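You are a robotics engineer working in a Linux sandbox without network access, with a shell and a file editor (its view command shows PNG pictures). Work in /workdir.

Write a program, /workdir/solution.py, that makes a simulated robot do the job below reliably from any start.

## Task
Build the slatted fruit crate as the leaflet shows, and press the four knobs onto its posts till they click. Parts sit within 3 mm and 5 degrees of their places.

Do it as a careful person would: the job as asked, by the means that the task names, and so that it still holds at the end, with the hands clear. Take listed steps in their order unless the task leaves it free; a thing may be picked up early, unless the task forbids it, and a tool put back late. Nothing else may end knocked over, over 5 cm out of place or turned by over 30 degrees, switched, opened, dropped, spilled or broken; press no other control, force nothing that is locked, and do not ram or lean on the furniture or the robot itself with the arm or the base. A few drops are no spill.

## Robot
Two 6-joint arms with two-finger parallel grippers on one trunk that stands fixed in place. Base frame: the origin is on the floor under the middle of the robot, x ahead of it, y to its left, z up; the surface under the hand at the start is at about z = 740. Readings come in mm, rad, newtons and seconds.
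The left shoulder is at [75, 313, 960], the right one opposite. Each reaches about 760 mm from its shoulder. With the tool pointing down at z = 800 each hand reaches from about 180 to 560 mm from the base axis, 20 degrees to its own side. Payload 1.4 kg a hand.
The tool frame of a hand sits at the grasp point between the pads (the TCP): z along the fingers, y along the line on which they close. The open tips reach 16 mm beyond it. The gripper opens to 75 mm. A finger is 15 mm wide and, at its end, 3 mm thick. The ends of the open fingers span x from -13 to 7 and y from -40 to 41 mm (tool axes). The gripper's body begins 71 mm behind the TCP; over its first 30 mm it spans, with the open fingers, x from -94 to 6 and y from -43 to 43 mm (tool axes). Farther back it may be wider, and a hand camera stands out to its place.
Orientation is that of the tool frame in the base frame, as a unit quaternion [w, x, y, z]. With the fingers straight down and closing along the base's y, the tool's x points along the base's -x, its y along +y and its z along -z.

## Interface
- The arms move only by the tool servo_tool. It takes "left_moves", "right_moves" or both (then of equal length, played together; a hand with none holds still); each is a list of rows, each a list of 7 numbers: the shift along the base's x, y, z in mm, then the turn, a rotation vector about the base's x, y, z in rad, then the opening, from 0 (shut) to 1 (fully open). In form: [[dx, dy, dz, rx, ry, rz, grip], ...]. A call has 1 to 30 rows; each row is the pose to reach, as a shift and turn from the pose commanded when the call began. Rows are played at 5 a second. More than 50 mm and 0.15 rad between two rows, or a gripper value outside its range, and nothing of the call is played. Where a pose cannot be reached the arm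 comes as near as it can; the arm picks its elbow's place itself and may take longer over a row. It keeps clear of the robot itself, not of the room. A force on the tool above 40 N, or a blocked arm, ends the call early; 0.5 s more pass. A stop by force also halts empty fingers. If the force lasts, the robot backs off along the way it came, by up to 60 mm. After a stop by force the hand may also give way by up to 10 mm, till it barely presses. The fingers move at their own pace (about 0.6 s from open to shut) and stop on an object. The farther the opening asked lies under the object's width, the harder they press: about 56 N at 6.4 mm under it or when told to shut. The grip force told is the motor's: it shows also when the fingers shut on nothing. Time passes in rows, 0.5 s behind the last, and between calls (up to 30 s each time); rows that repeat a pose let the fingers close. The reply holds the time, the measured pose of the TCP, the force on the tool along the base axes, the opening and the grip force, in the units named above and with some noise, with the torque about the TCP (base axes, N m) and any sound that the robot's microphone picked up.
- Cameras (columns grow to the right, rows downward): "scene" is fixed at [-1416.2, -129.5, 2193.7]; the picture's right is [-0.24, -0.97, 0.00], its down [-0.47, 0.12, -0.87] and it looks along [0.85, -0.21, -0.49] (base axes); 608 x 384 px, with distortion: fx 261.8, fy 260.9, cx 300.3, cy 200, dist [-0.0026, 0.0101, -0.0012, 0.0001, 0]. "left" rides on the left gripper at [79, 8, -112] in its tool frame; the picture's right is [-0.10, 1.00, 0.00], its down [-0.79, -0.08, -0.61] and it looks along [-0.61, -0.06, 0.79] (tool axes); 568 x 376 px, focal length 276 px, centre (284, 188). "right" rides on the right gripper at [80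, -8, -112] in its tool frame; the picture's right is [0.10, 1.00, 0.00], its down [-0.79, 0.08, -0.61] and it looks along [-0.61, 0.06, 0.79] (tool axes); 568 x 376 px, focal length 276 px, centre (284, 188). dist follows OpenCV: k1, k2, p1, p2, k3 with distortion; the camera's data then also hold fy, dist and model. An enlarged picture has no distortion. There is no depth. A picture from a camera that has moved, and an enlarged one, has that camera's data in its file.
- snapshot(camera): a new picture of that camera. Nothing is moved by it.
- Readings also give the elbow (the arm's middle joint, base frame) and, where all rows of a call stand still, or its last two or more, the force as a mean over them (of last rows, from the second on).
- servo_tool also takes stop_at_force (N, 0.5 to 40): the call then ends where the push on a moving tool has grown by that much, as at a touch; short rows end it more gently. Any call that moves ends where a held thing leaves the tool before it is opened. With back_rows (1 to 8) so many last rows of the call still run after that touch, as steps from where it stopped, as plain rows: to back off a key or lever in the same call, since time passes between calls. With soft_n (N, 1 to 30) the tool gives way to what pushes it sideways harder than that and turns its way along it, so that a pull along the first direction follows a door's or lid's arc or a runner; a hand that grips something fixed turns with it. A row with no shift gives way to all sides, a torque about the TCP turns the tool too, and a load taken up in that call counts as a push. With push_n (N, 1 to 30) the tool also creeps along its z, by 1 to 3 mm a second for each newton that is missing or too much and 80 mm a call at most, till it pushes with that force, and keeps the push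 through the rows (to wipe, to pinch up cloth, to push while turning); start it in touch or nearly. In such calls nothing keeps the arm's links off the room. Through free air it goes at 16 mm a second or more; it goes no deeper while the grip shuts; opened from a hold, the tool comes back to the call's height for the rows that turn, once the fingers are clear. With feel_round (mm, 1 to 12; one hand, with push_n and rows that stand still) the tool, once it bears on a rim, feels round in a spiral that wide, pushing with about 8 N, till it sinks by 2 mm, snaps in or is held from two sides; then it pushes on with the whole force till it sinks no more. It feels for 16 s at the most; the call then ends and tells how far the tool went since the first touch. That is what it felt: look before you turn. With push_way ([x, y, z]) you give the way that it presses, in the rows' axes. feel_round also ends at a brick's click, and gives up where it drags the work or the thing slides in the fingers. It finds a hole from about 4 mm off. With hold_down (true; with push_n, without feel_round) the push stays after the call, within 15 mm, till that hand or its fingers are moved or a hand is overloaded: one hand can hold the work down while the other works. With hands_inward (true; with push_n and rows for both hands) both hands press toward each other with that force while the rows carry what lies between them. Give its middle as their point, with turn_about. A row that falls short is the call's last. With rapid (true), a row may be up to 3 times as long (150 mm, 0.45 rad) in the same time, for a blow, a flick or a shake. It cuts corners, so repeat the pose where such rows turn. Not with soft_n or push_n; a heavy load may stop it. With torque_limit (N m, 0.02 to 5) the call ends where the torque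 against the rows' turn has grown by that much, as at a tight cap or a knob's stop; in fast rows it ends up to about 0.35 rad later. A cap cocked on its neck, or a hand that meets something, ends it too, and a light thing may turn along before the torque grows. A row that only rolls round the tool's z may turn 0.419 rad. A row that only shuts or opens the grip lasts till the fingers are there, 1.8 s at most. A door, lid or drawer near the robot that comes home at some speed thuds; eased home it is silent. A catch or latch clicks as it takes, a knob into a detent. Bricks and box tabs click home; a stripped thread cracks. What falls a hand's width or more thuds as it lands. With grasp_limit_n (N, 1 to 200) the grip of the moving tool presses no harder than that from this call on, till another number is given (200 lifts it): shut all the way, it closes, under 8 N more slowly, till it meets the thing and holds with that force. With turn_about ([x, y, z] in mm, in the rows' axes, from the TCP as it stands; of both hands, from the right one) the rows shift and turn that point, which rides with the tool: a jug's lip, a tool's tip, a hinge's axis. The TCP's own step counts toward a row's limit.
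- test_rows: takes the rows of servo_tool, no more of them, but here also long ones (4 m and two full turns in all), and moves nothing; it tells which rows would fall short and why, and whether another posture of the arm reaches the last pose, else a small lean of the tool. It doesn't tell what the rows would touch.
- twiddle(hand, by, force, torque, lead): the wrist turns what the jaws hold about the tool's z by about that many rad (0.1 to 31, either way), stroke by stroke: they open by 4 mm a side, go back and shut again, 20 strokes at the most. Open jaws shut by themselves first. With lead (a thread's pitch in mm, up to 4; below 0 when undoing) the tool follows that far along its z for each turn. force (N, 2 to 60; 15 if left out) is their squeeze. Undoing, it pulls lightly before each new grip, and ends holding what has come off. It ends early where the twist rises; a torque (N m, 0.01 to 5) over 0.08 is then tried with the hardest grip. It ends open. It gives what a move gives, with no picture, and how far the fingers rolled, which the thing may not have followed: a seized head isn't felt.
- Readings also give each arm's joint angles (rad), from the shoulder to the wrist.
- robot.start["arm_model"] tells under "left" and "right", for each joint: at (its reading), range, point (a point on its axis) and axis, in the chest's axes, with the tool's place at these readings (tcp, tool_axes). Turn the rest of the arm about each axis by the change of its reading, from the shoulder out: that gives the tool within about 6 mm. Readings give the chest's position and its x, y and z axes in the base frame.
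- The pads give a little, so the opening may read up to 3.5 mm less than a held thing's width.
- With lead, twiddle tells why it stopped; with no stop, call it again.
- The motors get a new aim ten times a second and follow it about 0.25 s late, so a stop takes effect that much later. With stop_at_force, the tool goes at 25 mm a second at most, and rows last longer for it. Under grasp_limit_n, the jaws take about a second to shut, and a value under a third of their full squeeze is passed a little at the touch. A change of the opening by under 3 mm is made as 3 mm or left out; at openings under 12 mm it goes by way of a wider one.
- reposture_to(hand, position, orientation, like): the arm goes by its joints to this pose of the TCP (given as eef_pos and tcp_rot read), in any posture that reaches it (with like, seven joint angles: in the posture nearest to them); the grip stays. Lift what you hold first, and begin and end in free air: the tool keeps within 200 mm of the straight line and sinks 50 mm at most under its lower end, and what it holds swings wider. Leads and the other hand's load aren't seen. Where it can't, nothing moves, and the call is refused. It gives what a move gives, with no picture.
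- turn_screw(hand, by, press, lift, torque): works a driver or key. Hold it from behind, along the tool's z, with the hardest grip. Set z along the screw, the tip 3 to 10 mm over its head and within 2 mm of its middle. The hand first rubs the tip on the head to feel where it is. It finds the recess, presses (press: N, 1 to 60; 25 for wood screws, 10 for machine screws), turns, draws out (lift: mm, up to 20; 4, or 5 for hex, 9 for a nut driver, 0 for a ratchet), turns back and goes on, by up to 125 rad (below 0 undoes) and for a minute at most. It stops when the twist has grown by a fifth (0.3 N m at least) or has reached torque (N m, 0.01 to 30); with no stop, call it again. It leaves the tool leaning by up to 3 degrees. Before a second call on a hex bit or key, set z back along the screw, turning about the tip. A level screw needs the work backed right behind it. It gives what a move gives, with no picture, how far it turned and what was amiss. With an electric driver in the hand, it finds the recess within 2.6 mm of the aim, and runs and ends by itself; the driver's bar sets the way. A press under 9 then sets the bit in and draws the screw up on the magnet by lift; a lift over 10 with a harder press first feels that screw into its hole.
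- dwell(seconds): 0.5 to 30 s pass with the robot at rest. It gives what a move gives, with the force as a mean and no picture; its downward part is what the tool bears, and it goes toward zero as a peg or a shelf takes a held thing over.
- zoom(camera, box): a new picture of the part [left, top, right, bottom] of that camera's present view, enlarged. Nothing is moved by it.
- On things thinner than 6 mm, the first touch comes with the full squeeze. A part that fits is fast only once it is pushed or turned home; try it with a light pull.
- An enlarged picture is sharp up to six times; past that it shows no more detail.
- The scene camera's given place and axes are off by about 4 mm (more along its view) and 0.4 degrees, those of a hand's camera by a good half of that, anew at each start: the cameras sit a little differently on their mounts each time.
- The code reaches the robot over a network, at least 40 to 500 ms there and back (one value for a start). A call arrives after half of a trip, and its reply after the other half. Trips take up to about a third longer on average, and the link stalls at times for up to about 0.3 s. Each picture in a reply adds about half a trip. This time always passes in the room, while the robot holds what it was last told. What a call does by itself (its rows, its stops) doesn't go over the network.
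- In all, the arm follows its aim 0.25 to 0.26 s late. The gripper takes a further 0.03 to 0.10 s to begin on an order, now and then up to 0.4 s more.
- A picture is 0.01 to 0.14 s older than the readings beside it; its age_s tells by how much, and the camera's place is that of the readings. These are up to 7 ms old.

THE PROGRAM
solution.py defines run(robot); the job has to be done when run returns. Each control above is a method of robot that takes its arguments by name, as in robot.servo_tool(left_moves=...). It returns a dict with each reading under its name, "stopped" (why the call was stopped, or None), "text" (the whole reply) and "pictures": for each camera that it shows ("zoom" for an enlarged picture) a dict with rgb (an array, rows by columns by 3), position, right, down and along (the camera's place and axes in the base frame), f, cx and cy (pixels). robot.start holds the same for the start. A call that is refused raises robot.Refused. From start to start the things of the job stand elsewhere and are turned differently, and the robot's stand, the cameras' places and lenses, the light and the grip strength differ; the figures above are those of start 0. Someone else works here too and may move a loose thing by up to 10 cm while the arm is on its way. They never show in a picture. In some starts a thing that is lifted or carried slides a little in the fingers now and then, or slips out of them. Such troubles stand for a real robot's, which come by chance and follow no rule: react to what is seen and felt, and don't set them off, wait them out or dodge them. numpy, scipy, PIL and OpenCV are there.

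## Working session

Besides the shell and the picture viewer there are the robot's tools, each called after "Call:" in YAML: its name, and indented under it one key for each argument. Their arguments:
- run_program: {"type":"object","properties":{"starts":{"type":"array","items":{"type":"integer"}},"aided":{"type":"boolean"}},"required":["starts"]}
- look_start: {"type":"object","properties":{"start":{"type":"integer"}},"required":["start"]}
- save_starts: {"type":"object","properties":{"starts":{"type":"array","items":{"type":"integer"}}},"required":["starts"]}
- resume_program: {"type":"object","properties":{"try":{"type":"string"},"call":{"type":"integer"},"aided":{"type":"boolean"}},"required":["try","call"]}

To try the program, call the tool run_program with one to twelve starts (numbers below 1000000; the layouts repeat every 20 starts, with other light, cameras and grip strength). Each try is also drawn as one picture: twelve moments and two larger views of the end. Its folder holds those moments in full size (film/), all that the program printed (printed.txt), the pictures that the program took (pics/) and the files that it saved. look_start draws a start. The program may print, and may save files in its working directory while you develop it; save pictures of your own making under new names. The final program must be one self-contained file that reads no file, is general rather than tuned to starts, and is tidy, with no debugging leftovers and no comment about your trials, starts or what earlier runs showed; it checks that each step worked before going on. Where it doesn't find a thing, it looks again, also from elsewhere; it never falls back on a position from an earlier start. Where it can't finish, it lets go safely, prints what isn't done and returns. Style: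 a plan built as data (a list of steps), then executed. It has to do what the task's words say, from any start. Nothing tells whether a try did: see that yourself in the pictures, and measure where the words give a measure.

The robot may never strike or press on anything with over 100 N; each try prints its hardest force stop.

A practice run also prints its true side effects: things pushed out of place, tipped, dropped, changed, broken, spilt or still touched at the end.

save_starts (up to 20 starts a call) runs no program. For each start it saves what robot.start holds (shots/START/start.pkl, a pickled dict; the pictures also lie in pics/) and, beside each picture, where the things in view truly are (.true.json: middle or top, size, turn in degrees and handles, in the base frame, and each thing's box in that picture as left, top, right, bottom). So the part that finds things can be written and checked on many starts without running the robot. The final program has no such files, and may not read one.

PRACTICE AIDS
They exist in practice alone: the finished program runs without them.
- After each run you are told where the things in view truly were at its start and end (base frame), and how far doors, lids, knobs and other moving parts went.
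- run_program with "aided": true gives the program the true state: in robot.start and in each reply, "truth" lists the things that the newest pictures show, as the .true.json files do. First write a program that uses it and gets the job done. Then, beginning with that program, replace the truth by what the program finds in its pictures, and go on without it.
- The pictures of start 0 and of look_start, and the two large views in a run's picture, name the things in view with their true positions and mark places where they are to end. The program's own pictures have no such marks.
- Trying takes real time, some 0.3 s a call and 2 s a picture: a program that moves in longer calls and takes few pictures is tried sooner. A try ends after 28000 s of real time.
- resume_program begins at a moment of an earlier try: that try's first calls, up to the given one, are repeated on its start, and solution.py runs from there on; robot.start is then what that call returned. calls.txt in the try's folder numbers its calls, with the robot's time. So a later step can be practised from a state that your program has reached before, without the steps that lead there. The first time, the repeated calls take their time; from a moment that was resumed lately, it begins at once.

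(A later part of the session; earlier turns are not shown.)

```bash
cd /workdir && cat src/a_geometry.py src/b_picture.py
```

```text
"""Builds the slatted fruit crate and presses the four knobs onto its posts.

The arms' readings are too coarse to thread a slat onto two posts, so every
step is guided by the hand cameras: a 3D model of all parts is fitted to the
edges in each picture, and one Kalman filter keeps the parts' poses together
with the arms' errors. The job is a list of steps (PLAN) that Builder executes.
Lengths are in mm and angles in rad; poses are 4 x 4 matrices.
"""
import functools
import itertools
from collections import namedtuple

import cv2
import numpy as np

HANDS = ("left", "right")
TABLE_Z = 740.0
SLAT_WIDTH, SLAT_HEIGHT = 24.0, 18.0
HOLE_RADIUS, HOLE_INSET = 6.0, 15.0
SLAT_LENGTH = {"short": 190.0, "long": 260.0}
POST_X, POST_Y = 115.0, 80.0
POST_RADIUS, POST_TOP = 5.0, 139.0
RUNNER_HEIGHT = 15.0
KNOB_RADIUS, KNOB_HEIGHT, KNOB_DEPTH = 12.0, 24.0, 14.5
BACKGROUND, WOOD, BROWN, RED, GREEN, BLACK = range(6)
UP = np.array([0.0, 0.0, 1.0])


# ---------------------------------------------------------------- geometry

def rot(vector):
    return cv2.Rodrigues(np.asarray(vector, float))[0]


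def rotvec(matrix):
    return cv2.Rodrigues(np.ascontiguousarray(matrix[:3, :3]))[0].ravel()


def frame(position=(0, 0, 0), rotation=np.eye(3)):
    pose = np.eye(4)
    pose[:3, :3], pose[:3, 3] = rotation, position
    return pose


def flat(x, y, z, yaw):
    """A level pose, or many of them."""
    x, y, z, yaw = np.broadcast_arrays(x, y, z, yaw)
    cos, sin, zero = np.cos(yaw), np.sin(yaw), np.zeros(yaw.shape)
    rows = [cos, -sin, zero, x, sin, cos, zero, y, zero, zero, zero + 1, z, zero, zero, zero, zero + 1]
    return np.stack(rows, axis=-1).reshape(*yaw.shape, 4, 4)


def pitched(angle):
    return frame(rotation=rot((0, angle, 0)))


def grid(*axes):
    return np.stack(np.meshgrid(*axes, indexing="ij"), axis=-1).reshape(-1, len(axes)).astype(float)


def inv(pose):
    return frame(-pose[:3, :3].T @ pose[:3, 3], pose[:3, :3].T)


def apply(pose, points):
    """Points taken through a pose, or through each of many poses."""
    shift = pose[:3, 3] if pose.ndim == 2 else pose[..., None, :3, 3]
    return np.asarray(points, float) @ np.swapaxes(pose[..., :3, :3], -1, -2) + shift


def yaw_of(pose):
    return np.arctan2(pose[..., 1, 0], pose[..., 0, 0])


def heading_of(pose):
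    """The yaw of a pose that may be pitched by any angle."""
    return np.arctan2(-pose[..., 0, 1], pose[..., 1, 1])


def wrap(angle, period=2 * np.pi):
    return (angle + period / 2) % period - period / 2


def norm(vectors):
    return np.linalg.norm(vectors, axis=-1)


def unit(vectors):
    return vectors / (norm(vectors)[..., None] + 1e-12)


def difference(goal, pose):
    """The shift and the turn, in base axes, that take pose to goal."""
    return np.r_[goal[:3, 3] - pose[:3, 3], rotvec(goal[:3, :3] @ pose[:3, :3].T)]


def displaced(pose, step):
    return frame(pose[:3, 3] + step[:3], rot(step[3:]) @ pose[:3, :3])


def raised(pose, height):
    return frame(UP * height) @ pose


def line(start, goal, step, turn=0.11):
    """Poses along the straight way to goal, at most step and turn apart."""
    way = difference(goal, start)
    count = int(max(norm(way[:3]) / step, norm(way[3:]) / turn)) + 1
    return [displaced(start, way * k / count) for k in range(1, count + 1)]


def twists(axes, centre):
    """Twists (6 x 6) of shifts along three axes and of turns about them at centre."""
    return np.block([[axes, np.cross(centre, axes.T).T], [np.zeros((3, 3)), axes]])


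def tool_down(heading, tilt=0.0):
    """Fingers down, camera looking toward heading, tips swung that way by tilt."""
    return rot(UP * heading) @ rot((0, -tilt, 0)) @ np.diag([-1.0, 1.0, -1.0])


class Solid:
    """A convex solid through stacked polygons, with sample points on its edges."""

    def __init__(self, rings, colour, spacing=3.0):
        rings = np.asarray(rings, float)
        self.colour = colour
        self.corners = rings.reshape(-1, 3)
        self.centre = self.corners.mean(0)
        self.radius = norm(self.corners - self.centre).max()
        bands, n = len(rings) - 1, rings.shape[1]
        ahead = np.roll(rings, -1, axis=1)
        sides = unit(np.cross(ahead[:-1] - rings[:-1], rings[1:] - rings[:-1]))
        self.normals = np.vstack([sides.reshape(-1, 3), -UP, UP])
        self.offsets = (self.normals @ self.corners.T).max(1)
        edges = []
        for k, i in itertools.product(range(bands + 1), range(n)):
            below = (k - 1) * n + i if k else bands * n
            above = k * n + i if k < bands else bands * n + 1
            edges.append((rings[k, i], ahead[k, i], below, above))
            if k < bands:
                edges.append((rings[k, i], rings[k + 1, i], k * n + (i - 1) % n, k * n + i))
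        points, steps, faces = [], [], []
        for a, b, *pair in edges:
            count = max(1, round(norm(b - a) / spacing))
            points += [a + (b - a) * (j + 0.5) / count for j in range(count)]
            steps += [(b - a) / count] * count
            faces += [pair] * count
        self.points, self.steps, self.faces = np.array(points), np.array(steps), np.array(faces)
        self.sharp = (self.normals[self.faces[:, 0]] * self.normals[self.faces[:, 1]]).sum(1) < 0.3

    def hit(self, origin, rays):
        """How far each unit ray goes before it enters the solid (inf if it misses), and by which face."""
        distance, face = np.full(len(rays), np.inf), np.zeros(len(rays), int)
        to_centre = self.centre - origin
        near = np.flatnonzero(to_centre @ to_centre - (rays @ to_centre) ** 2 < self.radius ** 2)
        slope = rays[near] @ self.normals.T
        t = (self.offsets - self.normals @ origin) / np.where(np.abs(slope) < 1e-9, 1e-9, slope)
        entries = np.where(slope < 0, t, -np.inf)
        enter, leave = entries.max(1), np.where(slope < 0, np.inf, t).min(1)
        distance[near] = np.where((enter < leave) & (enter > 0), enter, np.inf)
        face[near] = entries.argmax(1)
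        return distance, face

    def clearance(self, points):
        """A lower bound of the points' distances from the solid; negative inside."""
        return (points @ self.normals.T - self.offsets).max(-1)


def rectangle(x0, x1, y0, y1, z):
    return [(x0, y0, z), (x1, y0, z), (x1, y1, z), (x0, y1, z)]


def circle(x, y, z, radius, n=20):
    angles = np.arange(n) * 2 * np.pi / n
    return np.c_[x + radius * np.cos(angles), y + radius * np.sin(angles), np.full(n, z)]


def box(x, y, length, width, z0, z1, colour):
    outline = (x - length / 2, x + length / 2, y - width / 2, y + width / 2)
    return Solid([rectangle(*outline, z0), rectangle(*outline, z1)], colour)


def turned(x, y, profile, colour):
    return Solid([circle(x, y, z, radius) for z, radius in profile], colour)


POSTS = [(i * POST_X, j * POST_Y) for i, j in ((1, 1), (1, -1), (-1, -1), (-1, 1))]


def crate_solids():
    """The crate floor; its origin lies on the table and its x runs along the runners."""
    runners = [box(0, j * POST_Y, 260, 24, 0, RUNNER_HEIGHT, WOOD) for j in (-1, 1)]
    boards = [box(i * 50.0, 0, 39.6, 183.6, RUNNER_HEIGHT, RUNNER_HEIGHT + 6, WOOD) for i in (-1.5, -0.5, 0.5, 1.5)]
    gaps = [box(0, 0, 150, 182, RUNNER_HEIGHT, RUNNER_HEIGHT + 5.5, BLACK)]
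    profile = [(RUNNER_HEIGHT, POST_RADIUS), (POST_TOP - 6, POST_RADIUS), (POST_TOP, 3.0)]
    return runners + boards + gaps + [turned(x, y, profile, BROWN) for x, y in POSTS]


def knob_solids():
    half = KNOB_HEIGHT / 2
    return [turned(0, 0, [(-half, KNOB_RADIUS), (half - 3, KNOB_RADIUS), (half, KNOB_RADIUS - 3)], BROWN)]


@functools.lru_cache(None)
def gripper_solids(opening):
    """Rail and fingers in the tool frame."""
    solids = [box(-43.5, 0, 101, 88, -101, -64, BLACK)]
    sections = [(-66, -94, 29.0), (-48, -62, 23.0), (-18, -26, 9.0), (16, -5, 3.0)]
    for side, pair in itertools.product((-1, 1), zip(sections, sections[1:])):
        rings = [rectangle(back, 7, *sorted((side * opening / 2, side * (opening / 2 + thick))), z)
                 for z, back, thick in pair]
        solids.append(Solid(rings, BLACK, spacing=8.0))
    return solids


WRIST = turned(-44, 0, [(-250, 45.0), (-101, 34.0)], BLACK)
CAMERA = [box(79, 0, 44, 50, -136, -94, BLACK), box(20, 0, 100, 30, -134, -114, BLACK)]


# A knob stands, is upside down, or lies on its side in one of many directions.
STANCES = np.array([np.eye(4), pitched(np.pi), *flat(0, 0, 0, np.arange(24) * np.pi / 12) @ pitched(np.pi / 2)])
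CERTAIN = 150.0  # the largest lead of one stance's odds over another's


def unlike_stances(pose):
    return STANCES[:, :3, 2] @ pose[:3, 2] < 0.8


class Part:
    """A part. Its pose (None while unknown) is relative to its parent: the table (None), an arm or the crate.

    It has a seat once it is known to sit in its place on the crate.
    """

    def __init__(self, kind, colour):
        self.kind, self.colour = kind, colour
        self.parent = self.pose = self.last_pose = self.slot = None
        self.seat = None
        self.rims = np.zeros((0, 2, 3))
        if kind == "crate":
            self.solids, self.size = crate_solids(), np.array([260.0, 184.0, POST_TOP])
        elif kind == "knob":
            self.solids, self.size = knob_solids(), np.full(3, KNOB_HEIGHT)
            self.odds = -CERTAIN * unlike_stances(np.eye(4))
        else:
            self.size = np.array([SLAT_LENGTH[kind], SLAT_WIDTH, SLAT_HEIGHT])
            self.solids = [box(0, 0, *self.size[:2], -SLAT_HEIGHT / 2, SLAT_HEIGHT / 2, colour)]
            self.holes = np.array([(i * (self.size[0] / 2 - HOLE_INSET), 0, 0) for i in (-1, 1)])
            rims = [circle(x, 0, z * SLAT_HEIGHT / 2, HOLE_RADIUS, 16)[::z]
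                    for x in self.holes[:, 0] for z in (-1, 1)]
            self.rims = np.vstack([np.stack([r, (np.roll(r, -1, 0) - np.roll(r, 1, 0)) / 2], 1) for r in rims])
        points = np.vstack([p for solid in self.solids for p in (solid.corners, solid.points)])
        self.cloud = points[np.unique(points // 4, axis=0, return_index=True)[1]]

    def __repr__(self):
        name = {WOOD: "plain ", RED: "red ", GREEN: "green "}.get(self.colour)
        return f"{self.kind} {name}slat" if self.kind in SLAT_LENGTH else self.kind


# ---------------------------------------------------------------- pictures

# log(R/G), log(B/G) and log brightness of each colour's lit face, relative to the table
SHADES = np.array([(0, 0, -0.2), (0.25, -0.44, 0.15), (0.42, -0.40, -0.4),
                   (1.15, -0.18, -0.45), (-0.75, -0.53, -0.7), (0, 0, -1.2)])


def lookup(image, pixels):
    """Bilinear samples of an image at pixels (rows x columns x 2)."""
    return cv2.remap(image, (pixels - 0.5).astype(np.float32), None, cv2.INTER_LINEAR,
                     borderMode=cv2.BORDER_REPLICATE)


class Picture:
    """A hand camera's picture, with its colours measured against the grey of the table."""

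    def __init__(self, data, grey=None):
        self.f, self.centre = data["f"], np.array([data["cx"], data["cy"]])
        self.read_pose = frame(data["position"], rot(rotvec(np.array([data[k] for k in ("right", "down", "along")]).T)))
        rgb = data["rgb"]
        if data.get("dist") is not None:
            lens = np.array([[self.f, 0, data["cx"]], [0, data.get("fy", self.f), data["cy"]], [0, 0, 1]])
            ideal = np.array([[self.f, 0, data["cx"]], [0, self.f, data["cy"]], [0, 0, 1]])
            rgb = cv2.undistort(rgb, lens, np.array(data["dist"], float), None, ideal)
        self.size = np.array(rgb.shape[1::-1])
        self.rgb = cv2.GaussianBlur(rgb.astype(np.float32), (0, 0), 0.6)
        logs = np.log(self.rgb + 8)
        shades = np.dstack([logs[..., 0] - logs[..., 1], logs[..., 2] - logs[..., 1], logs.mean(2)])
        if grey is None:
            table = (norm(shades[..., :2]) < 0.22) & (shades[..., 2] > 4.3) & (shades[..., 2] < 5.15)
            grey = np.median(shades[table], axis=0) if table.sum() > 500 else np.array([0, 0, 4.8])
        self.grey = grey
        self.shades = (shades - grey).astype(np.float32)
        red, blue, _ = cv2.split(cv2.GaussianBlur(self.shades, (0, 0), 0.7))
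        is_red = np.clip((red - 0.55) / 0.25, 0, 1)
        is_green = np.clip((-red - blue - 0.35) / 0.4, 0, 1) * (red < -0.1) * (blue < -0.05)
        is_wood = np.clip((-blue - 0.16) / 0.14, 0, 1) * (red > 0.03) * (1 - is_red)
        none = np.zeros_like(red)
        self.maps = np.stack([none, is_wood, is_wood, is_red, is_green, none])

    def project(self, points):
        """Pixels of points given in the camera's frame."""
        return self.f * points[..., :2] / np.maximum(points[..., 2:], 1.0) + self.centre

    def rays(self, pixels):
        slopes = (np.asarray(pixels, float) - self.centre) / self.f
        return unit(np.concatenate([slopes, np.ones_like(slopes[..., :1])], axis=-1))

    def contains(self, pixels, margin=0):
        return ((pixels >= margin) & (pixels < self.size - margin)).all(-1)

    def cover(self, solids, pose, margin):
        """Mask of solids whose frame has the given pose in the camera's frame, grown by margin pixels."""
        mask = np.zeros(self.size[::-1], np.uint8)
        for solid in solids:
            points = apply(pose, np.vstack([solid.corners, solid.points]))
            points = points[points[:, 2] > 15]
            if len(points) > 2:
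                outline = cv2.convexHull(np.clip(self.project(points), -9000, 9000).astype(np.int32))
                cv2.fillConvexPoly(mask, outline, 1)
        size = 2 * int(margin) + 1
        return cv2.dilate(mask, cv2.getStructuringElement(cv2.MORPH_ELLIPSE, (size, size))).astype(bool)

    def profiles(self, edges, pixels, span):
        """Along each model edge point's normal, in half pixels: the colours, and how like that edge the picture is."""
        line = pixels[:, None] + np.arange(-span - 2, span + 2.1, 0.5)[:, None] * edges.normal[:, None]
        along = (edges.normal[:, ::-1] * (1, -1))[:, None]
        shades, rgb = (sum(lookup(image, line + k * along) for k in (-1, 0, 1)) / 3
                       for image in (self.shades, self.rgb))
        inner, outer = shades[:, :-8], shades[:, 8:]
        expected = edges.outside - edges.inside
        weighted = expected * edges.trust
        contrast = ((outer - inner) * weighted[:, None]).sum(2) / (expected * weighted).sum(1)[:, None]
        slack = 0.12 + 0.3 * norm(edges.inside[:, :2])
        misfit = norm(inner[..., :2] - edges.inside[:, None, :2]) / slack[:, None]
        return rgb, np.tanh(1.3 * contrast) * np.exp(-0.5 * misfit ** 2)

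    def find_edges(self, edges, pixels, reach):
        """For each model edge point, the offset along its normal to the real edge, and how well that matches."""
        span = int(np.ceil(reach.max())) + 2
        rgb, quality = self.profiles(edges, pixels, span)
        offsets = np.arange(-span, span + 0.1, 0.5)
        nearness = np.exp(-0.8 * (offsets / reach[:, None]) ** 2) * (np.abs(offsets) <= reach[:, None])
        best, rows = (quality * nearness).argmax(1), np.arange(len(pixels))

        direction = unit(rgb[rows, best + 8] - rgb[rows, best])
        slope = ((rgb[:, 2:] - rgb[:, :-2]) * direction[:, None]).sum(2)
        window = best[:, None] + np.arange(7)
        peak = np.clip(window[rows, slope[rows[:, None], window].argmax(1)], 1, slope.shape[1] - 2)
        before, top, after = (slope[rows, peak + k] for k in (-1, 0, 1))
        fine = np.clip((after - before) / np.maximum(2 * (2 * top - before - after), 1e-3), -1, 1)
        return -span - 2 + 0.5 * (peak + 1 + fine), np.clip(quality[rows, best], 0, 1) * (top > 1.5)
```

```bash
cd /workdir && cat src/c_arm.py src/d_world.py
```

```text
# ---------------------------------------------------------------- arms

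JOINTS = [0, 1, 3, 4, 5, 6]
# An arm's unknown errors: where it stands, its joints' zeros, their sag and
# their present play, and how its camera sits on the gripper.
STAND, ZERO, SAG, PLAY, MOUNT = slice(0, 3), slice(3, 9), slice(9, 15), slice(15, 21), slice(21, 27)
ARM_SIGMA = np.r_[1.0, 1.0, 3.0, [0.012] * 3, [0.035] * 3, [0.004] * 6, [0.004] * 3, [0.012] * 3,
                  [2.5] * 3, [0.004] * 3]
# The robot keeps its hands off the bar that carries its arms: these points of a hand stay so far from it.
HAND_POINTS, BAR_GAP = [(-38, 0, 0), (-20, 0, -85), (38, 0, -115)], 88.0
REACH_MARGIN = 0.1


def cross_matrices(axes):
    return np.cross(np.eye(3), axes[:, None, :])


class Arm:
    """One arm: its kinematics, its last readings and the estimate of its errors."""

    def __init__(self, hand, start):
        self.hand, self.side = hand, 1 if hand == "left" else -1
        model = start["arm_model"][hand]
        chest = frame(start["chest position"], np.array(start["chest axes"]).T)
        self.home, self.limits = np.array(model["at"])[JOINTS], np.array(model["range"])[JOINTS]
        self.points = apply(chest, np.array(model["point"])[JOINTS])
        self.axes = unit(np.array(model["axis"])[JOINTS] @ chest[:3, :3].T)
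        self.crosses = cross_matrices(self.axes)
        self.home_pose = frame(start[hand + "_eef_pos"],
                               rot(rotvec(chest[:3, :3] @ np.array(model["tool_axes"]).T)))
        tool, points, _ = self.chain(np.array([0, 0, 1, 1, 1, 0]) * np.pi / 2)
        self.shoulder = points[0]
        self.bar_corner = np.abs(self.shoulder) + (89, 129, -113)
        self.offset, upper, fore, link = np.diff(points[:5], axis=0)
        self.upper, self.fore, self.link = norm(upper), norm(fore), -link[2]
        self.straight_elbow = np.arctan2(fore[2], fore[0])
        self.wrist = apply(inv(tool), (*points[5, :2], points[4, 2]))
        self.mount = inv(self.home_pose) @ Picture(start["pictures"][hand]).read_pose
        self.errors, self.slot = np.zeros(len(ARM_SIGMA)), None
        self.grip, self.load = 1.0, None
        self.read(start)

    def read(self, reply):
        w, *vector = unit(np.array(reply[self.hand + "_tcp_rot"], float))
        turn = unit(np.array(vector)) * 2 * np.arctan2(norm(vector), w)
        self.read_pose = frame(reply[self.hand + "_eef_pos"], rot(turn))
        self.angles = np.array(reply[self.hand + "_joint angles"])[JOINTS]
        self.opening = round(reply[self.hand + "_opening"])
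        self.force = np.array(reply[self.hand + "_wrist_force"])

    def chain(self, angles):
        """The tool's pose and the joints' points and axes at these angles."""
        turn = (angles - self.home)[:, None, None]
        turns = np.eye(3) + np.sin(turn) * self.crosses + (1 - np.cos(turn)) * self.crosses @ self.crosses
        rotation, shift = np.eye(3), np.zeros(3)
        points, axes = np.empty((6, 3)), np.empty((6, 3))
        for i in range(6):
            points[i], axes[i] = rotation @ self.points[i] + shift, rotation @ self.axes[i]
            rotation = rotation @ turns[i]
            shift = points[i] - rotation @ self.points[i]
        return frame(shift, rotation) @ self.home_pose, points, axes

    def solve(self, poses):
        """Joint angles for tool poses, and their margin (rad) from the limits, a straight elbow and the robot's body."""
        x, y, z, position = np.moveaxis(poses[..., :3, :], -1, 0)
        wrist = position + poses[..., :3, :3] @ self.wrist - self.shoulder
        outward = unit(wrist * (1, 1, 0))
        pitch = np.arctan2((z * outward).sum(-1), z[..., 2]) % (2 * np.pi)
        out = norm(wrist[..., :2]) - self.offset[0] - self.link * np.sin(pitch)
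        up = wrist[..., 2] - self.offset[2] - self.link * np.cos(pitch)
        cosine = (out ** 2 + up ** 2 - self.upper ** 2 - self.fore ** 2) / (2 * self.upper * self.fore)
        bend = np.arccos(np.clip(cosine, -1, 1))
        lean = np.arctan2(out, up) - np.arctan2(self.fore * np.sin(bend), self.upper + self.fore * np.cos(bend))
        elbow = bend + self.straight_elbow
        back = outward * np.cos(pitch)[..., None] - UP * np.sin(pitch)[..., None]
        angles = np.stack([-self.side * np.arctan2(wrist[..., 1], wrist[..., 0]), lean, elbow, pitch - lean - elbow,
                           np.pi / 2 + self.side * np.arcsin(np.clip(np.cross(outward, z)[..., 2], -1, 1)),
                           self.side * np.arctan2((back * y).sum(-1), (back * x).sum(-1))], axis=-1)
        room = np.minimum(angles - self.limits[:, 0], self.limits[:, 1] - angles).min(-1)
        gap = norm(np.maximum(np.abs(apply(poses, HAND_POINTS)) - self.bar_corner, 0)).min(-1) - BAR_GAP
        return angles, np.min([room, bend / 3 - np.maximum(cosine - 1, 0), REACH_MARGIN + gap / 150], axis=0)

    def moments(self, angles):
        """Each joint's load by gravity, in arbitrary units near 1."""
        pose, points, axes = self.chain(angles)
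        masses = [(2, points[2], 1.0), (3, points[3], 0.8), (6, apply(pose, (-44, 0, -100)), 1.0)]
        return sum(weight * (np.cross(place - points, -UP) * axes).sum(1) * (np.arange(6) < last)
                   for last, place, weight in masses) / np.array([1, 800, 400, 150, 100, 100])

    def joint_errors(self, angles):
        return self.errors[ZERO] + self.errors[SAG] * self.moments(angles) + self.errors[PLAY]

    def correction(self, angles):
        """Takes a pose that is read at these angles to where it truly is."""
        true = self.chain(angles + self.joint_errors(angles))[0]
        return frame(self.errors[STAND]) @ true @ inv(self.chain(angles)[0])

    def tool(self):
        return self.correction(self.angles) @ self.read_pose

    def as_read(self, pose):
        """What the readings will say when the tool truly is at pose."""
        angles = self.solve(frame(-self.errors[STAND]) @ pose)[0]
        return inv(self.correction(angles - self.joint_errors(angles))) @ pose

    def camera_in_tool(self):
        return displaced(self.mount, self.errors[MOUNT])

    def camera(self):
        return self.tool() @ self.camera_in_tool()

    def jacobian(self, of_camera):
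        """Twists of the tool, or of its camera, per unit of each error."""
        _, points, axes = self.chain(self.angles)
        joints = np.vstack([np.cross(points, axes).T, axes.T])
        mount = twists(self.tool()[:3, :3], self.camera()[:3, 3]) * of_camera
        return np.hstack([np.eye(6, 3), joints, joints * self.moments(self.angles), joints, mount])


# ---------------------------------------------------------------- the model of the table

FAR = 30.0  # clearances are told up to this
CLOSE_RANGE = 300.0  # up to this distance a camera tells the details of a part
GRAZE = 2.0  # fingertips may come this much nearer to the table than to parts
CONTOUR, CREASE, RIM = range(3)
Edges = namedtuple("Edges", "owner point normal inside outside trust colour outline weight")
Support = namedtuple("Support", "length share")
UNSEEN = Support(0, 0)


def resting(shift, turn):
    """Uncertainty of a part that lies flat."""
    return np.array([shift, shift, 0.05, 2e-4, 2e-4, turn])


def lying(part, pose, shift):
    """Uncertainty of a part that has been found or left on the table or on other parts."""
    sigma = resting(shift, shift / 100 if part.kind != "knob" else 0.15 if abs(pose[2, 2]) < 0.5 else 1e-3)
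    if pose[2, 3] > TABLE_Z + 13:
        sigma[2:5] = 5.0, 0.08, 0.08
    return sigma


def in_hand(shift, turn):
    """Uncertainty of a part between the pads, which leave it free only in their plane."""
    return np.array([shift, 0.05 * shift, shift, 0.08 * turn, turn, 0.08 * turn])


def perched(part):
    """Uncertainty of a part that may have caught anywhere on its posts."""
    return np.array([2.0, 2.0, 25.0, 0.1, 0.1, 1e-3 if part.kind == "knob" else 0.04])


class World:
    """Kalman filter over the arms' errors and the parts' poses, fed by edges in pictures."""

    def __init__(self, arms, stock):
        self.arms, self.stock = arms, stock
        sigma = []
        for thing in arms + stock:
            own = ARM_SIGMA if thing in arms else np.ones(6)
            thing.slot = len(sigma) + np.arange(len(own))
            sigma.extend(own)
        self.cov = np.diag(np.square(sigma))
        # The model's axes turn with the right arm's first joint, whose error thus passes to the left arm.
        left, right = (arm.slot[[STAND.start, ZERO.start]] for arm in arms)
        self.cov[left, left], self.cov[right, right] = np.square([(6.0, 0.016), (0.5, 0.001)])

    @property
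    def parts(self):
        """The parts whose place is known."""
        return [p for p in self.stock if p.pose is not None and (p.parent not in self.stock or p.parent.pose is not None)]

    def put(self, part, parent, pose, sigma):
        part.parent, part.pose = parent, pose
        self.cov[part.slot], self.cov[:, part.slot] = 0, 0
        self.loosen(part, sigma)

    def put_as_seen(self, part, pose, arm, sigma):
        """Puts a part on the table where a camera has seen it, so that it shares that camera's error."""
        self.put(part, None, pose, sigma)
        twist, eye = self.jacobian(arm, of_camera=True), arm.camera()[:3, 3]
        ends = []
        for point in apply(pose, [(-50, 0, 0), (50, 0, 0)]):
            motion = twist[:3] + np.cross(twist[3:].T, point).T
            ends.append(motion - np.outer((point - eye) / (point - eye)[2], motion[2]))
        mix = np.eye(len(self.cov))
        mix[part.slot[:2]] += (ends[0] + ends[1])[:2] / 2
        mix[part.slot[5]] += np.cross(UP, pose[:3, 0]) @ (ends[1] - ends[0]) / 100
        self.cov = mix @ self.cov @ mix.T

    def forget(self, part):
        part.last_pose, part.parent, part.pose = self.pose(part), None, None

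    def on(self, parent):
        return [part for part in self.parts if part.parent is parent]

    def loosen(self, part, sigma):
        self.cov[part.slot, part.slot] += np.square(sigma)

    def arm_moved(self, arm, travel):
        """A joint that has turned sits anew in its play."""
        kept = np.exp(-np.abs(travel) / 0.05 - norm(travel) / 0.5)
        index = arm.slot[PLAY]
        arm.errors[PLAY] *= kept
        self.cov[index] *= kept[:, None]
        self.cov[:, index] *= kept
        self.cov[index, index] += ARM_SIGMA[PLAY] ** 2 * (1.01 - kept ** 2)

    def parent_pose(self, part):
        if part.parent is None:
            return np.eye(4)
        return part.parent.tool() if part.parent in self.arms else self.pose(part.parent)

    def pose(self, part):
        return self.parent_pose(part) @ part.pose

    def jacobian(self, thing, of_camera=False):
        """Twists of a part, a tool or a camera per unit of each unknown."""
        result = np.zeros((6, len(self.cov)))
        if thing in self.arms:
            result[:, thing.slot] = thing.jacobian(of_camera)
        elif thing is not None:
            result = self.jacobian(thing.parent)
            result[:, thing.slot] = twists(self.parent_pose(thing)[:3, :3], self.pose(thing)[:3, 3])
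        return result

    def shift(self, step):
        for arm in self.arms:
            arm.errors = arm.errors + step[arm.slot]
        for part in self.parts:
            part.pose = displaced(part.pose, step[part.slot])

    def save(self):
        return self.cov.copy(), [arm.errors.copy() for arm in self.arms], [(p, p.pose) for p in self.stock]

    def restore(self, saved):
        cov, errors, poses = saved
        self.cov = cov.copy()
        for arm, values in zip(self.arms, errors):
            arm.errors = values.copy()
        for part, pose in poses:
            part.pose = pose

    def clearances(self, tools, opening, load=None, ignore=(), planned=()):
        """For each tool pose, how far the hand and its load stay from the known and the planned parts.

        The load and the planned parts are pairs of a part and its pose.
        """
        bodies = [(solid, np.eye(4)) for solid in gripper_solids(opening) + CAMERA + [WRIST]]
        if load:
            bodies += [(solid, load[1]) for solid in load[0].solids]
        corners = np.vstack([apply(pose, solid.corners) for solid, pose in bodies])
        others = [(p, self.pose(p)) for p in self.parts if p not in ignore and p.parent not in self.arms]
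        others += planned
        cloud = np.vstack([apply(pose, p.cloud) for p, pose in others] + [np.zeros((0, 3))])
        obstacles = [(solid, inv(pose), apply(pose, solid.centre)) for p, pose in others for solid in p.solids]
        result = []
        for tool in tools:
            tips = apply(tool, corners)
            nearest = min(FAR, tips[:, 2].min() - TABLE_Z + GRAZE)
            around = cloud[((cloud > tips.min(0) - FAR) & (cloud < tips.max(0) + FAR)).all(1)]
            for solid, pose in bodies if len(around) else ():
                nearest = min(nearest, solid.clearance(apply(inv(tool @ pose), around)).min())
            low = tips[tips[:, 2] < TABLE_Z + POST_TOP + FAR]
            for solid, into, centre in obstacles if len(low) else ():
                if norm(centre - tool[:3, 3]) < solid.radius + 220:
                    nearest = min(nearest, solid.clearance(apply(into, low)).min())
            result.append(nearest)
        return np.array(result)

    # -- what a camera should see

    def cast(self, camera, rays):
        """For rays in the camera's frame: distance, part number, colour and shade of what they meet."""
        distance, owner = np.full(len(rays), 1e4), np.full(len(rays), -1)
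        colour, lit = np.zeros(len(rays), int), np.ones(len(rays))
        for number, part in enumerate(self.parts):
            pose = self.pose(part)
            view = inv(pose) @ camera
            local = rays @ view[:3, :3].T
            for solid in part.solids:
                reach, face = solid.hit(view[:3, 3], local)
                nearer = reach < distance
                distance[nearer], owner[nearer], colour[nearer] = reach[nearer], number, solid.colour
                lit[nearer] = solid.normals[face[nearer]] @ pose[2, :3]
        for part in self.on(self.stock[0]):
            at = apply(inv(self.pose(part)) @ camera, rays * distance[:, None])
            beneath = (np.abs(at[:, :2]) < part.size[:2] / 2 + 3).all(1) & (at[:, 2] < -part.size[2] / 2 - 2)
            lit[beneath & (owner >= 0)] = 0
        return distance, owner, colour, SHADES[colour] - 0.4 * (1 - lit)[:, None] * UP

    def blind(self, arm, picture):
        """Masks of what the grippers hide: of all parts, and of the part in the hand."""
        scale = picture.f / 276
        tool, own = inv(arm.camera_in_tool()), gripper_solids(arm.opening)
        hidden = picture.cover(own, tool, 8 * scale)
        other = self.arms[1 - self.arms.index(arm)]
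        hidden |= picture.cover(gripper_solids(other.opening) + [WRIST], inv(arm.camera()) @ other.tool(), 14 * scale)
        return hidden, picture.cover(own[:1], tool, 2 * scale)

    def explained(self, camera, picture, parts=None):
        """Mask of the parts whose place is known, or of some of them."""
        mask = np.zeros(picture.size[::-1], bool)
        for part in self.parts if parts is None else parts:
            mask |= picture.cover(part.solids, inv(camera) @ self.pose(part), 2)
        return mask

    def facing_edges(self, part, eye):
        """A part's edge points as seen from eye: points, steps along the edge, steps inward, colour and kind."""
        groups = []
        for solid in (s for s in part.solids if s.colour != BLACK):
            facing = (solid.normals @ eye > solid.offsets)[solid.faces]
            for kind, show in (CONTOUR, facing[:, 0] != facing[:, 1]), (CREASE, facing.all(1) & solid.sharp):
                points = solid.points[show]
                groups.append((points, solid.steps[show], 0.02 * (solid.centre - points), solid.colour, kind))
        if len(part.rims) and not isinstance(part.parent, Part):
            show = (eye[2] - part.rims[:, 0, 2]) * np.sign(part.rims[:, 0, 2]) > 0.25 * norm(eye)
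            points, steps = part.rims[show, 0], part.rims[show, 1]
            groups.append((points, steps, 0.1 * (points * (1, 1, 0) - part.holes[(points[:, 0] > 0) * 1]), part.colour, RIM))
        points, steps, inward, colours, kinds = zip(*groups)
        counts = [len(group) for group in points]
        return np.vstack(points), np.vstack(steps), np.vstack(inward), np.repeat(colours, counts), np.repeat(kinds, counts)

    def edges(self, arm, picture, blind):
        """The model's edge points that this picture should show, with the shades on their two sides."""
        camera, found = arm.camera(), []
        for number, part in enumerate(self.parts):
            view = inv(camera) @ self.pose(part)
            points, steps, inward, colour, kind = self.facing_edges(part, inv(view)[:3, 3])
            at = apply(view, points)
            pixels = picture.project(at)
            step, inward = (picture.project(apply(view, points + way)) - pixels for way in (steps, inward))
            normal = unit(step[:, ::-1] * (1, -1))
            normal *= np.where((normal * inward).sum(1) > 0, -1, 1)[:, None]
            stride = np.maximum(1, (3.5 // np.maximum(norm(step), 0.3)).astype(int))
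            keep = (at[:, 2] > 30) & picture.contains(pixels, 4) & (np.arange(len(points)) % stride == 0)
            keep[keep] = ~blind[part.parent is arm][tuple(pixels[keep].astype(int).T[::-1])]
            found.append([column[keep] for column in (np.full(len(at), number), points, at, normal, colour, kind,
                                                      norm(step) * stride)])
        owner, point, at, normal, colour, kind, length = (np.concatenate(column) for column in zip(*found))
        pixels, depth, n = picture.project(at), norm(at), len(owner)
        probes = np.vstack([pixels - 1.5 * normal, pixels + 1.5 * normal])
        distance, met, met_colour, shade = self.cast(camera, picture.rays(probes))
        inside, outside, beyond = shade[:n], shade[n:], met_colour[n:]
        keep = (met[:n] == owner) & (met_colour[:n] == colour) & (np.abs(distance[:n] - depth) < 0.05 * depth)
        keep &= distance[n:] > 0.96 * depth
        alike = (beyond == colour) & (kind == CONTOUR)
        outside[alike] -= 0.45 * UP
        outside[kind == RIM] -= 0.8 * UP
        trust = np.where((beyond == BACKGROUND)[:, None], (1, 1, 0.0), (1, 1, 0.4))
        if arm.load is not None:
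            fingers = picture.cover(gripper_solids(arm.opening)[1:], inv(arm.camera_in_tool()), 2)
            by_finger = fingers[tuple(probes[n:].astype(int).T[::-1])]
            outside[by_finger], trust[by_finger], alike[by_finger] = SHADES[BLACK], (1, 1, 0.1), False
            keep &= ~by_finger | (arm.load.kind != "knob")
        keep &= (((outside - inside) ** 2 * trust).sum(1) > 0.02) & (~alike | (distance[n:] > depth + 6))
        outline = np.maximum(beyond, WOOD + (beyond > 0) * 1) != np.maximum(colour, BROWN)
        weight = np.minimum(length / 10, 1.0) * np.where(beyond == colour, 0.7, 1.0)
        return Edges(*(c[keep] for c in (owner, point, normal, inside, outside, trust, colour, outline, weight)))

    def linearise(self, arm, picture, edges):
        """The edge points' pixels and depths, and how the pixels move per unit of each unknown."""
        camera, own = arm.camera(), self.jacobian(arm, of_camera=True)
        at, motion = np.zeros((len(edges.owner), 3)), np.zeros((len(edges.owner), 3, len(self.cov)))
        for number in np.unique(edges.owner):
            part, rows = self.parts[number], edges.owner == number
            points = apply(self.pose(part), edges.point[rows])
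            twist = self.jacobian(part) - own
            at[rows] = apply(inv(camera), points)
            motion[rows] = camera[:3, :3].T @ (twist[:3] - cross_matrices(points) @ twist[3:])
        slopes = at[:, :2, None] / at[:, 2:, None]
        return picture.project(at), at[:, 2], (motion[:, :2] - slopes * motion[:, 2:]) * picture.f / at[:, 2:, None]

    # -- fitting

    def _search(self, motion, score):
        """A random search, from coarse to fine, for the change of the unknowns whose pixel shifts score best."""
        root = np.linalg.cholesky(self.cov)
        variances, mixes = np.linalg.eigh(root.T @ motion.T @ motion @ root / len(motion))
        count = np.clip((variances > 0.5).sum(), 1, 8)
        spreads, changes = np.sqrt(variances[-count:]), root @ mixes[:, -count:]
        modes, random = (motion @ changes).T, np.random.default_rng(0)
        trials = np.vstack([np.zeros(count), 1.3 * random.normal(size=(3000, count))])
        for blur in (4.0, 4.0, 2.5, 2.5, 1.5):
            elite = trials[np.argsort((trials ** 2).sum(1) - score(trials @ modes, blur))[:30]]
            steps = np.minimum(0.6, 0.45 * blur / spreads) * random.normal(size=(1000, count))
            trials = np.vstack([elite, elite[random.integers(30, size=1000)] + steps])
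        return changes @ elite[0]

    def _guesses(self, arm, picture, blind):
        """Starting points for a fit: no change, the best match of all edges, and that of the coloured areas."""
        edges = self.edges(arm, picture, blind)
        guesses = [np.zeros(len(self.cov))]
        if len(edges.owner) < 20:
            return guesses
        pixels, _, motion = self.linearise(arm, picture, edges)
        across = (motion * edges.normal[:, :, None]).sum(1)
        span, seen = 24, (~blind[0]).astype(np.float32)
        likeness = np.maximum(picture.profiles(edges, pixels, span)[1], 0) ** 2 * edges.weight[:, None]
        some = np.arange(len(pixels))[::1 + len(pixels) // 700]
        outline = np.flatnonzero(edges.outline)[::1 + edges.outline.sum() // 400]

        def edge_score(shifts, blur):
            smooth = cv2.GaussianBlur(likeness[some], (31, 1), 2 * blur - 2)
            return smooth[np.arange(len(some)), np.clip(2 * (shifts + span) + 0.5, 0, 4 * span).astype(int)].sum(1)

        def area_score(shifts, blur):
            maps = np.stack([cv2.GaussianBlur(m * seen, (0, 0), blur) for m in picture.maps])
            maps /= cv2.GaussianBlur(seen, (0, 0), blur) + 0.02
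            moved, step = pixels[outline] + shifts.reshape(len(shifts), -1, 2), blur * edges.normal[outline]
            inner, outer = (np.clip(moved + sign * step, 0, picture.size - 1).astype(int).T for sign in (-1, 1))
            colour = edges.colour[outline, None]
            return (maps[colour, inner[1], inner[0]] - maps[colour, outer[1], outer[0]]).sum(0)

        found = [self._search(across[some], edge_score)]
        if len(outline) >= 20:
            found.append(self._search(motion[outline].reshape(-1, len(self.cov)), area_score))
        for guess in found:
            if all(np.percentile(np.abs(across @ (guess - other)), 90) > 1.5 for other in guesses):
                guesses.append(guess)
        return guesses

    def _refine(self, arm, picture, blind, moved):
        """Fits the model's edges to the real ones from a guess. Gives a score and each part's support."""
        prior = np.linalg.inv(self.cov)
        self.shift(moved)
        for limit in (5.0, 4.0, 3.0, 2.0):
            edges = self.edges(arm, picture, blind)
            if len(edges.owner) < 10:
                self.shift(-moved)
                return -np.inf, {}
            pixels, depth, motion = self.linearise(arm, picture, edges)
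            rows = (motion * edges.normal[:, :, None]).sum(1)
            reach = np.clip(1.5 + 2.5 * np.sqrt((rows @ self.cov * rows).sum(1)), 2.0, limit)
            offset, quality = picture.find_edges(edges, pixels, reach)
            noise = np.hypot(0.35, 0.15 * picture.f / depth)
            step = np.zeros(len(prior))
            for width in (1.0, 0.6, 0.4, 0.3):
                inlier = 1 / (1 + ((offset - rows @ step) / np.maximum(1.6 * noise, width * reach)) ** 2) ** 2
                weight = edges.weight * inlier * np.clip(2.5 * quality - 0.5, 0, 1) / noise ** 2
                information = prior + rows.T * weight @ rows
                step = np.linalg.solve(information, rows.T @ (weight * offset) - prior @ moved)
            self.shift(step)
            moved = moved + step
        cov = np.linalg.inv(information)
        self.cov = (cov + cov.T) / 2
        good = (quality > 0.3) & (np.abs(offset - rows @ step) < 2.5 * noise + 0.3)
        length = edges.weight * 10 * depth / picture.f * np.where(edges.outline, 1.0, 0.4)
        self.traces.append((edges, pixels + (rows @ step)[:, None] * edges.normal, offset - rows @ step, quality, good))  # DEV
        support = {}
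        for number in np.unique(edges.owner):
            part, own = self.parts[number], edges.owner == number
            zones = [own]
            if part.kind in SLAT_LENGTH and part.parent is None:
                across = own & (np.abs(edges.point[:, 1]) < SLAT_WIDTH / 2 - 0.5)
                ends = [across & (way * edges.point[:, 0] > 0) for way in (-1, 1)]
                zones += [end for end in ends if length[end].sum() > 30 and depth[end].mean() < CLOSE_RANGE]
            support[part] = Support(length[own].sum(), min(np.average(good[z], weights=length[z]) for z in zones))
        return edges.weight @ (good * quality - 0.3) - 0.15 * moved @ prior @ moved, support

    def fit(self, arm, picture):
        """Fits the model to a picture. Gives each part's visible edge length and the share of it that was found."""
        if not self.parts:
            return {}
        self.traces = []  # DEV
        blind, before, results = self.blind(arm, picture), self.save(), []
        for guess in self._guesses(arm, picture, blind):
            self.restore(before)
            results.append((*self._refine(arm, picture, blind, guess), self.save()))
        _, support, after = max(results, key=lambda result: result[0])
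        self.scores = np.array([r[0] for r in results]); self.trace = self.traces[min(self.scores.argmax(), len(self.traces) - 1)] if self.traces else None  # DEV
        self.restore(after)
        return support

    def fit_fingertips(self, arm, pictures):
        """Finds how the camera sits on the gripper from where the open fingertips are in its pictures."""
        light = np.minimum(np.max([p.shades[..., 2] + 2 * norm(p.shades[..., :2]) for p in pictures], axis=0), 0.1)
        tips = grid([7.0], [-39.4, 39.4], [11.0])

        def expected(errors):
            return pictures[0].project(apply(inv(displaced(arm.mount, errors)), tips))

        found = []
        for corner in expected(np.zeros(6)).astype(int) - (22, 20):
            window = light[corner[1]:corner[1] + 48, corner[0]:corner[0] + 44]
            labels = cv2.connectedComponents((window < np.percentile(window[-12:], 20) / 2).astype(np.uint8))[1]
            finger = np.bincount(labels[-1], labels[-1] > 0).argmax()
            found.append(np.argwhere(labels == finger)[:60].mean(0)[::-1] + 0.5 + corner)
        now = expected(arm.errors[MOUNT])
        rows = np.zeros((4, len(self.cov)))
        for index, step in zip(arm.slot[MOUNT], 1e-4 * np.eye(6)):
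            rows[:, index] = (expected(arm.errors[MOUNT] + step) - now).ravel() / 1e-4
        miss, spread = (found - now).ravel(), rows @ self.cov @ rows.T + 0.8 ** 2 * np.eye(4)
        self.tipdev = np.array(found).ravel().round(1), miss.round(1), round(miss @ np.linalg.solve(spread, miss), 1)  # DEV
        if miss @ np.linalg.solve(spread, miss) > 25:
            return False
        gain = self.cov @ rows.T @ np.linalg.inv(spread)
        self.shift(gain @ miss)
        self.cov -= gain @ spread @ gain.T
        return True
```

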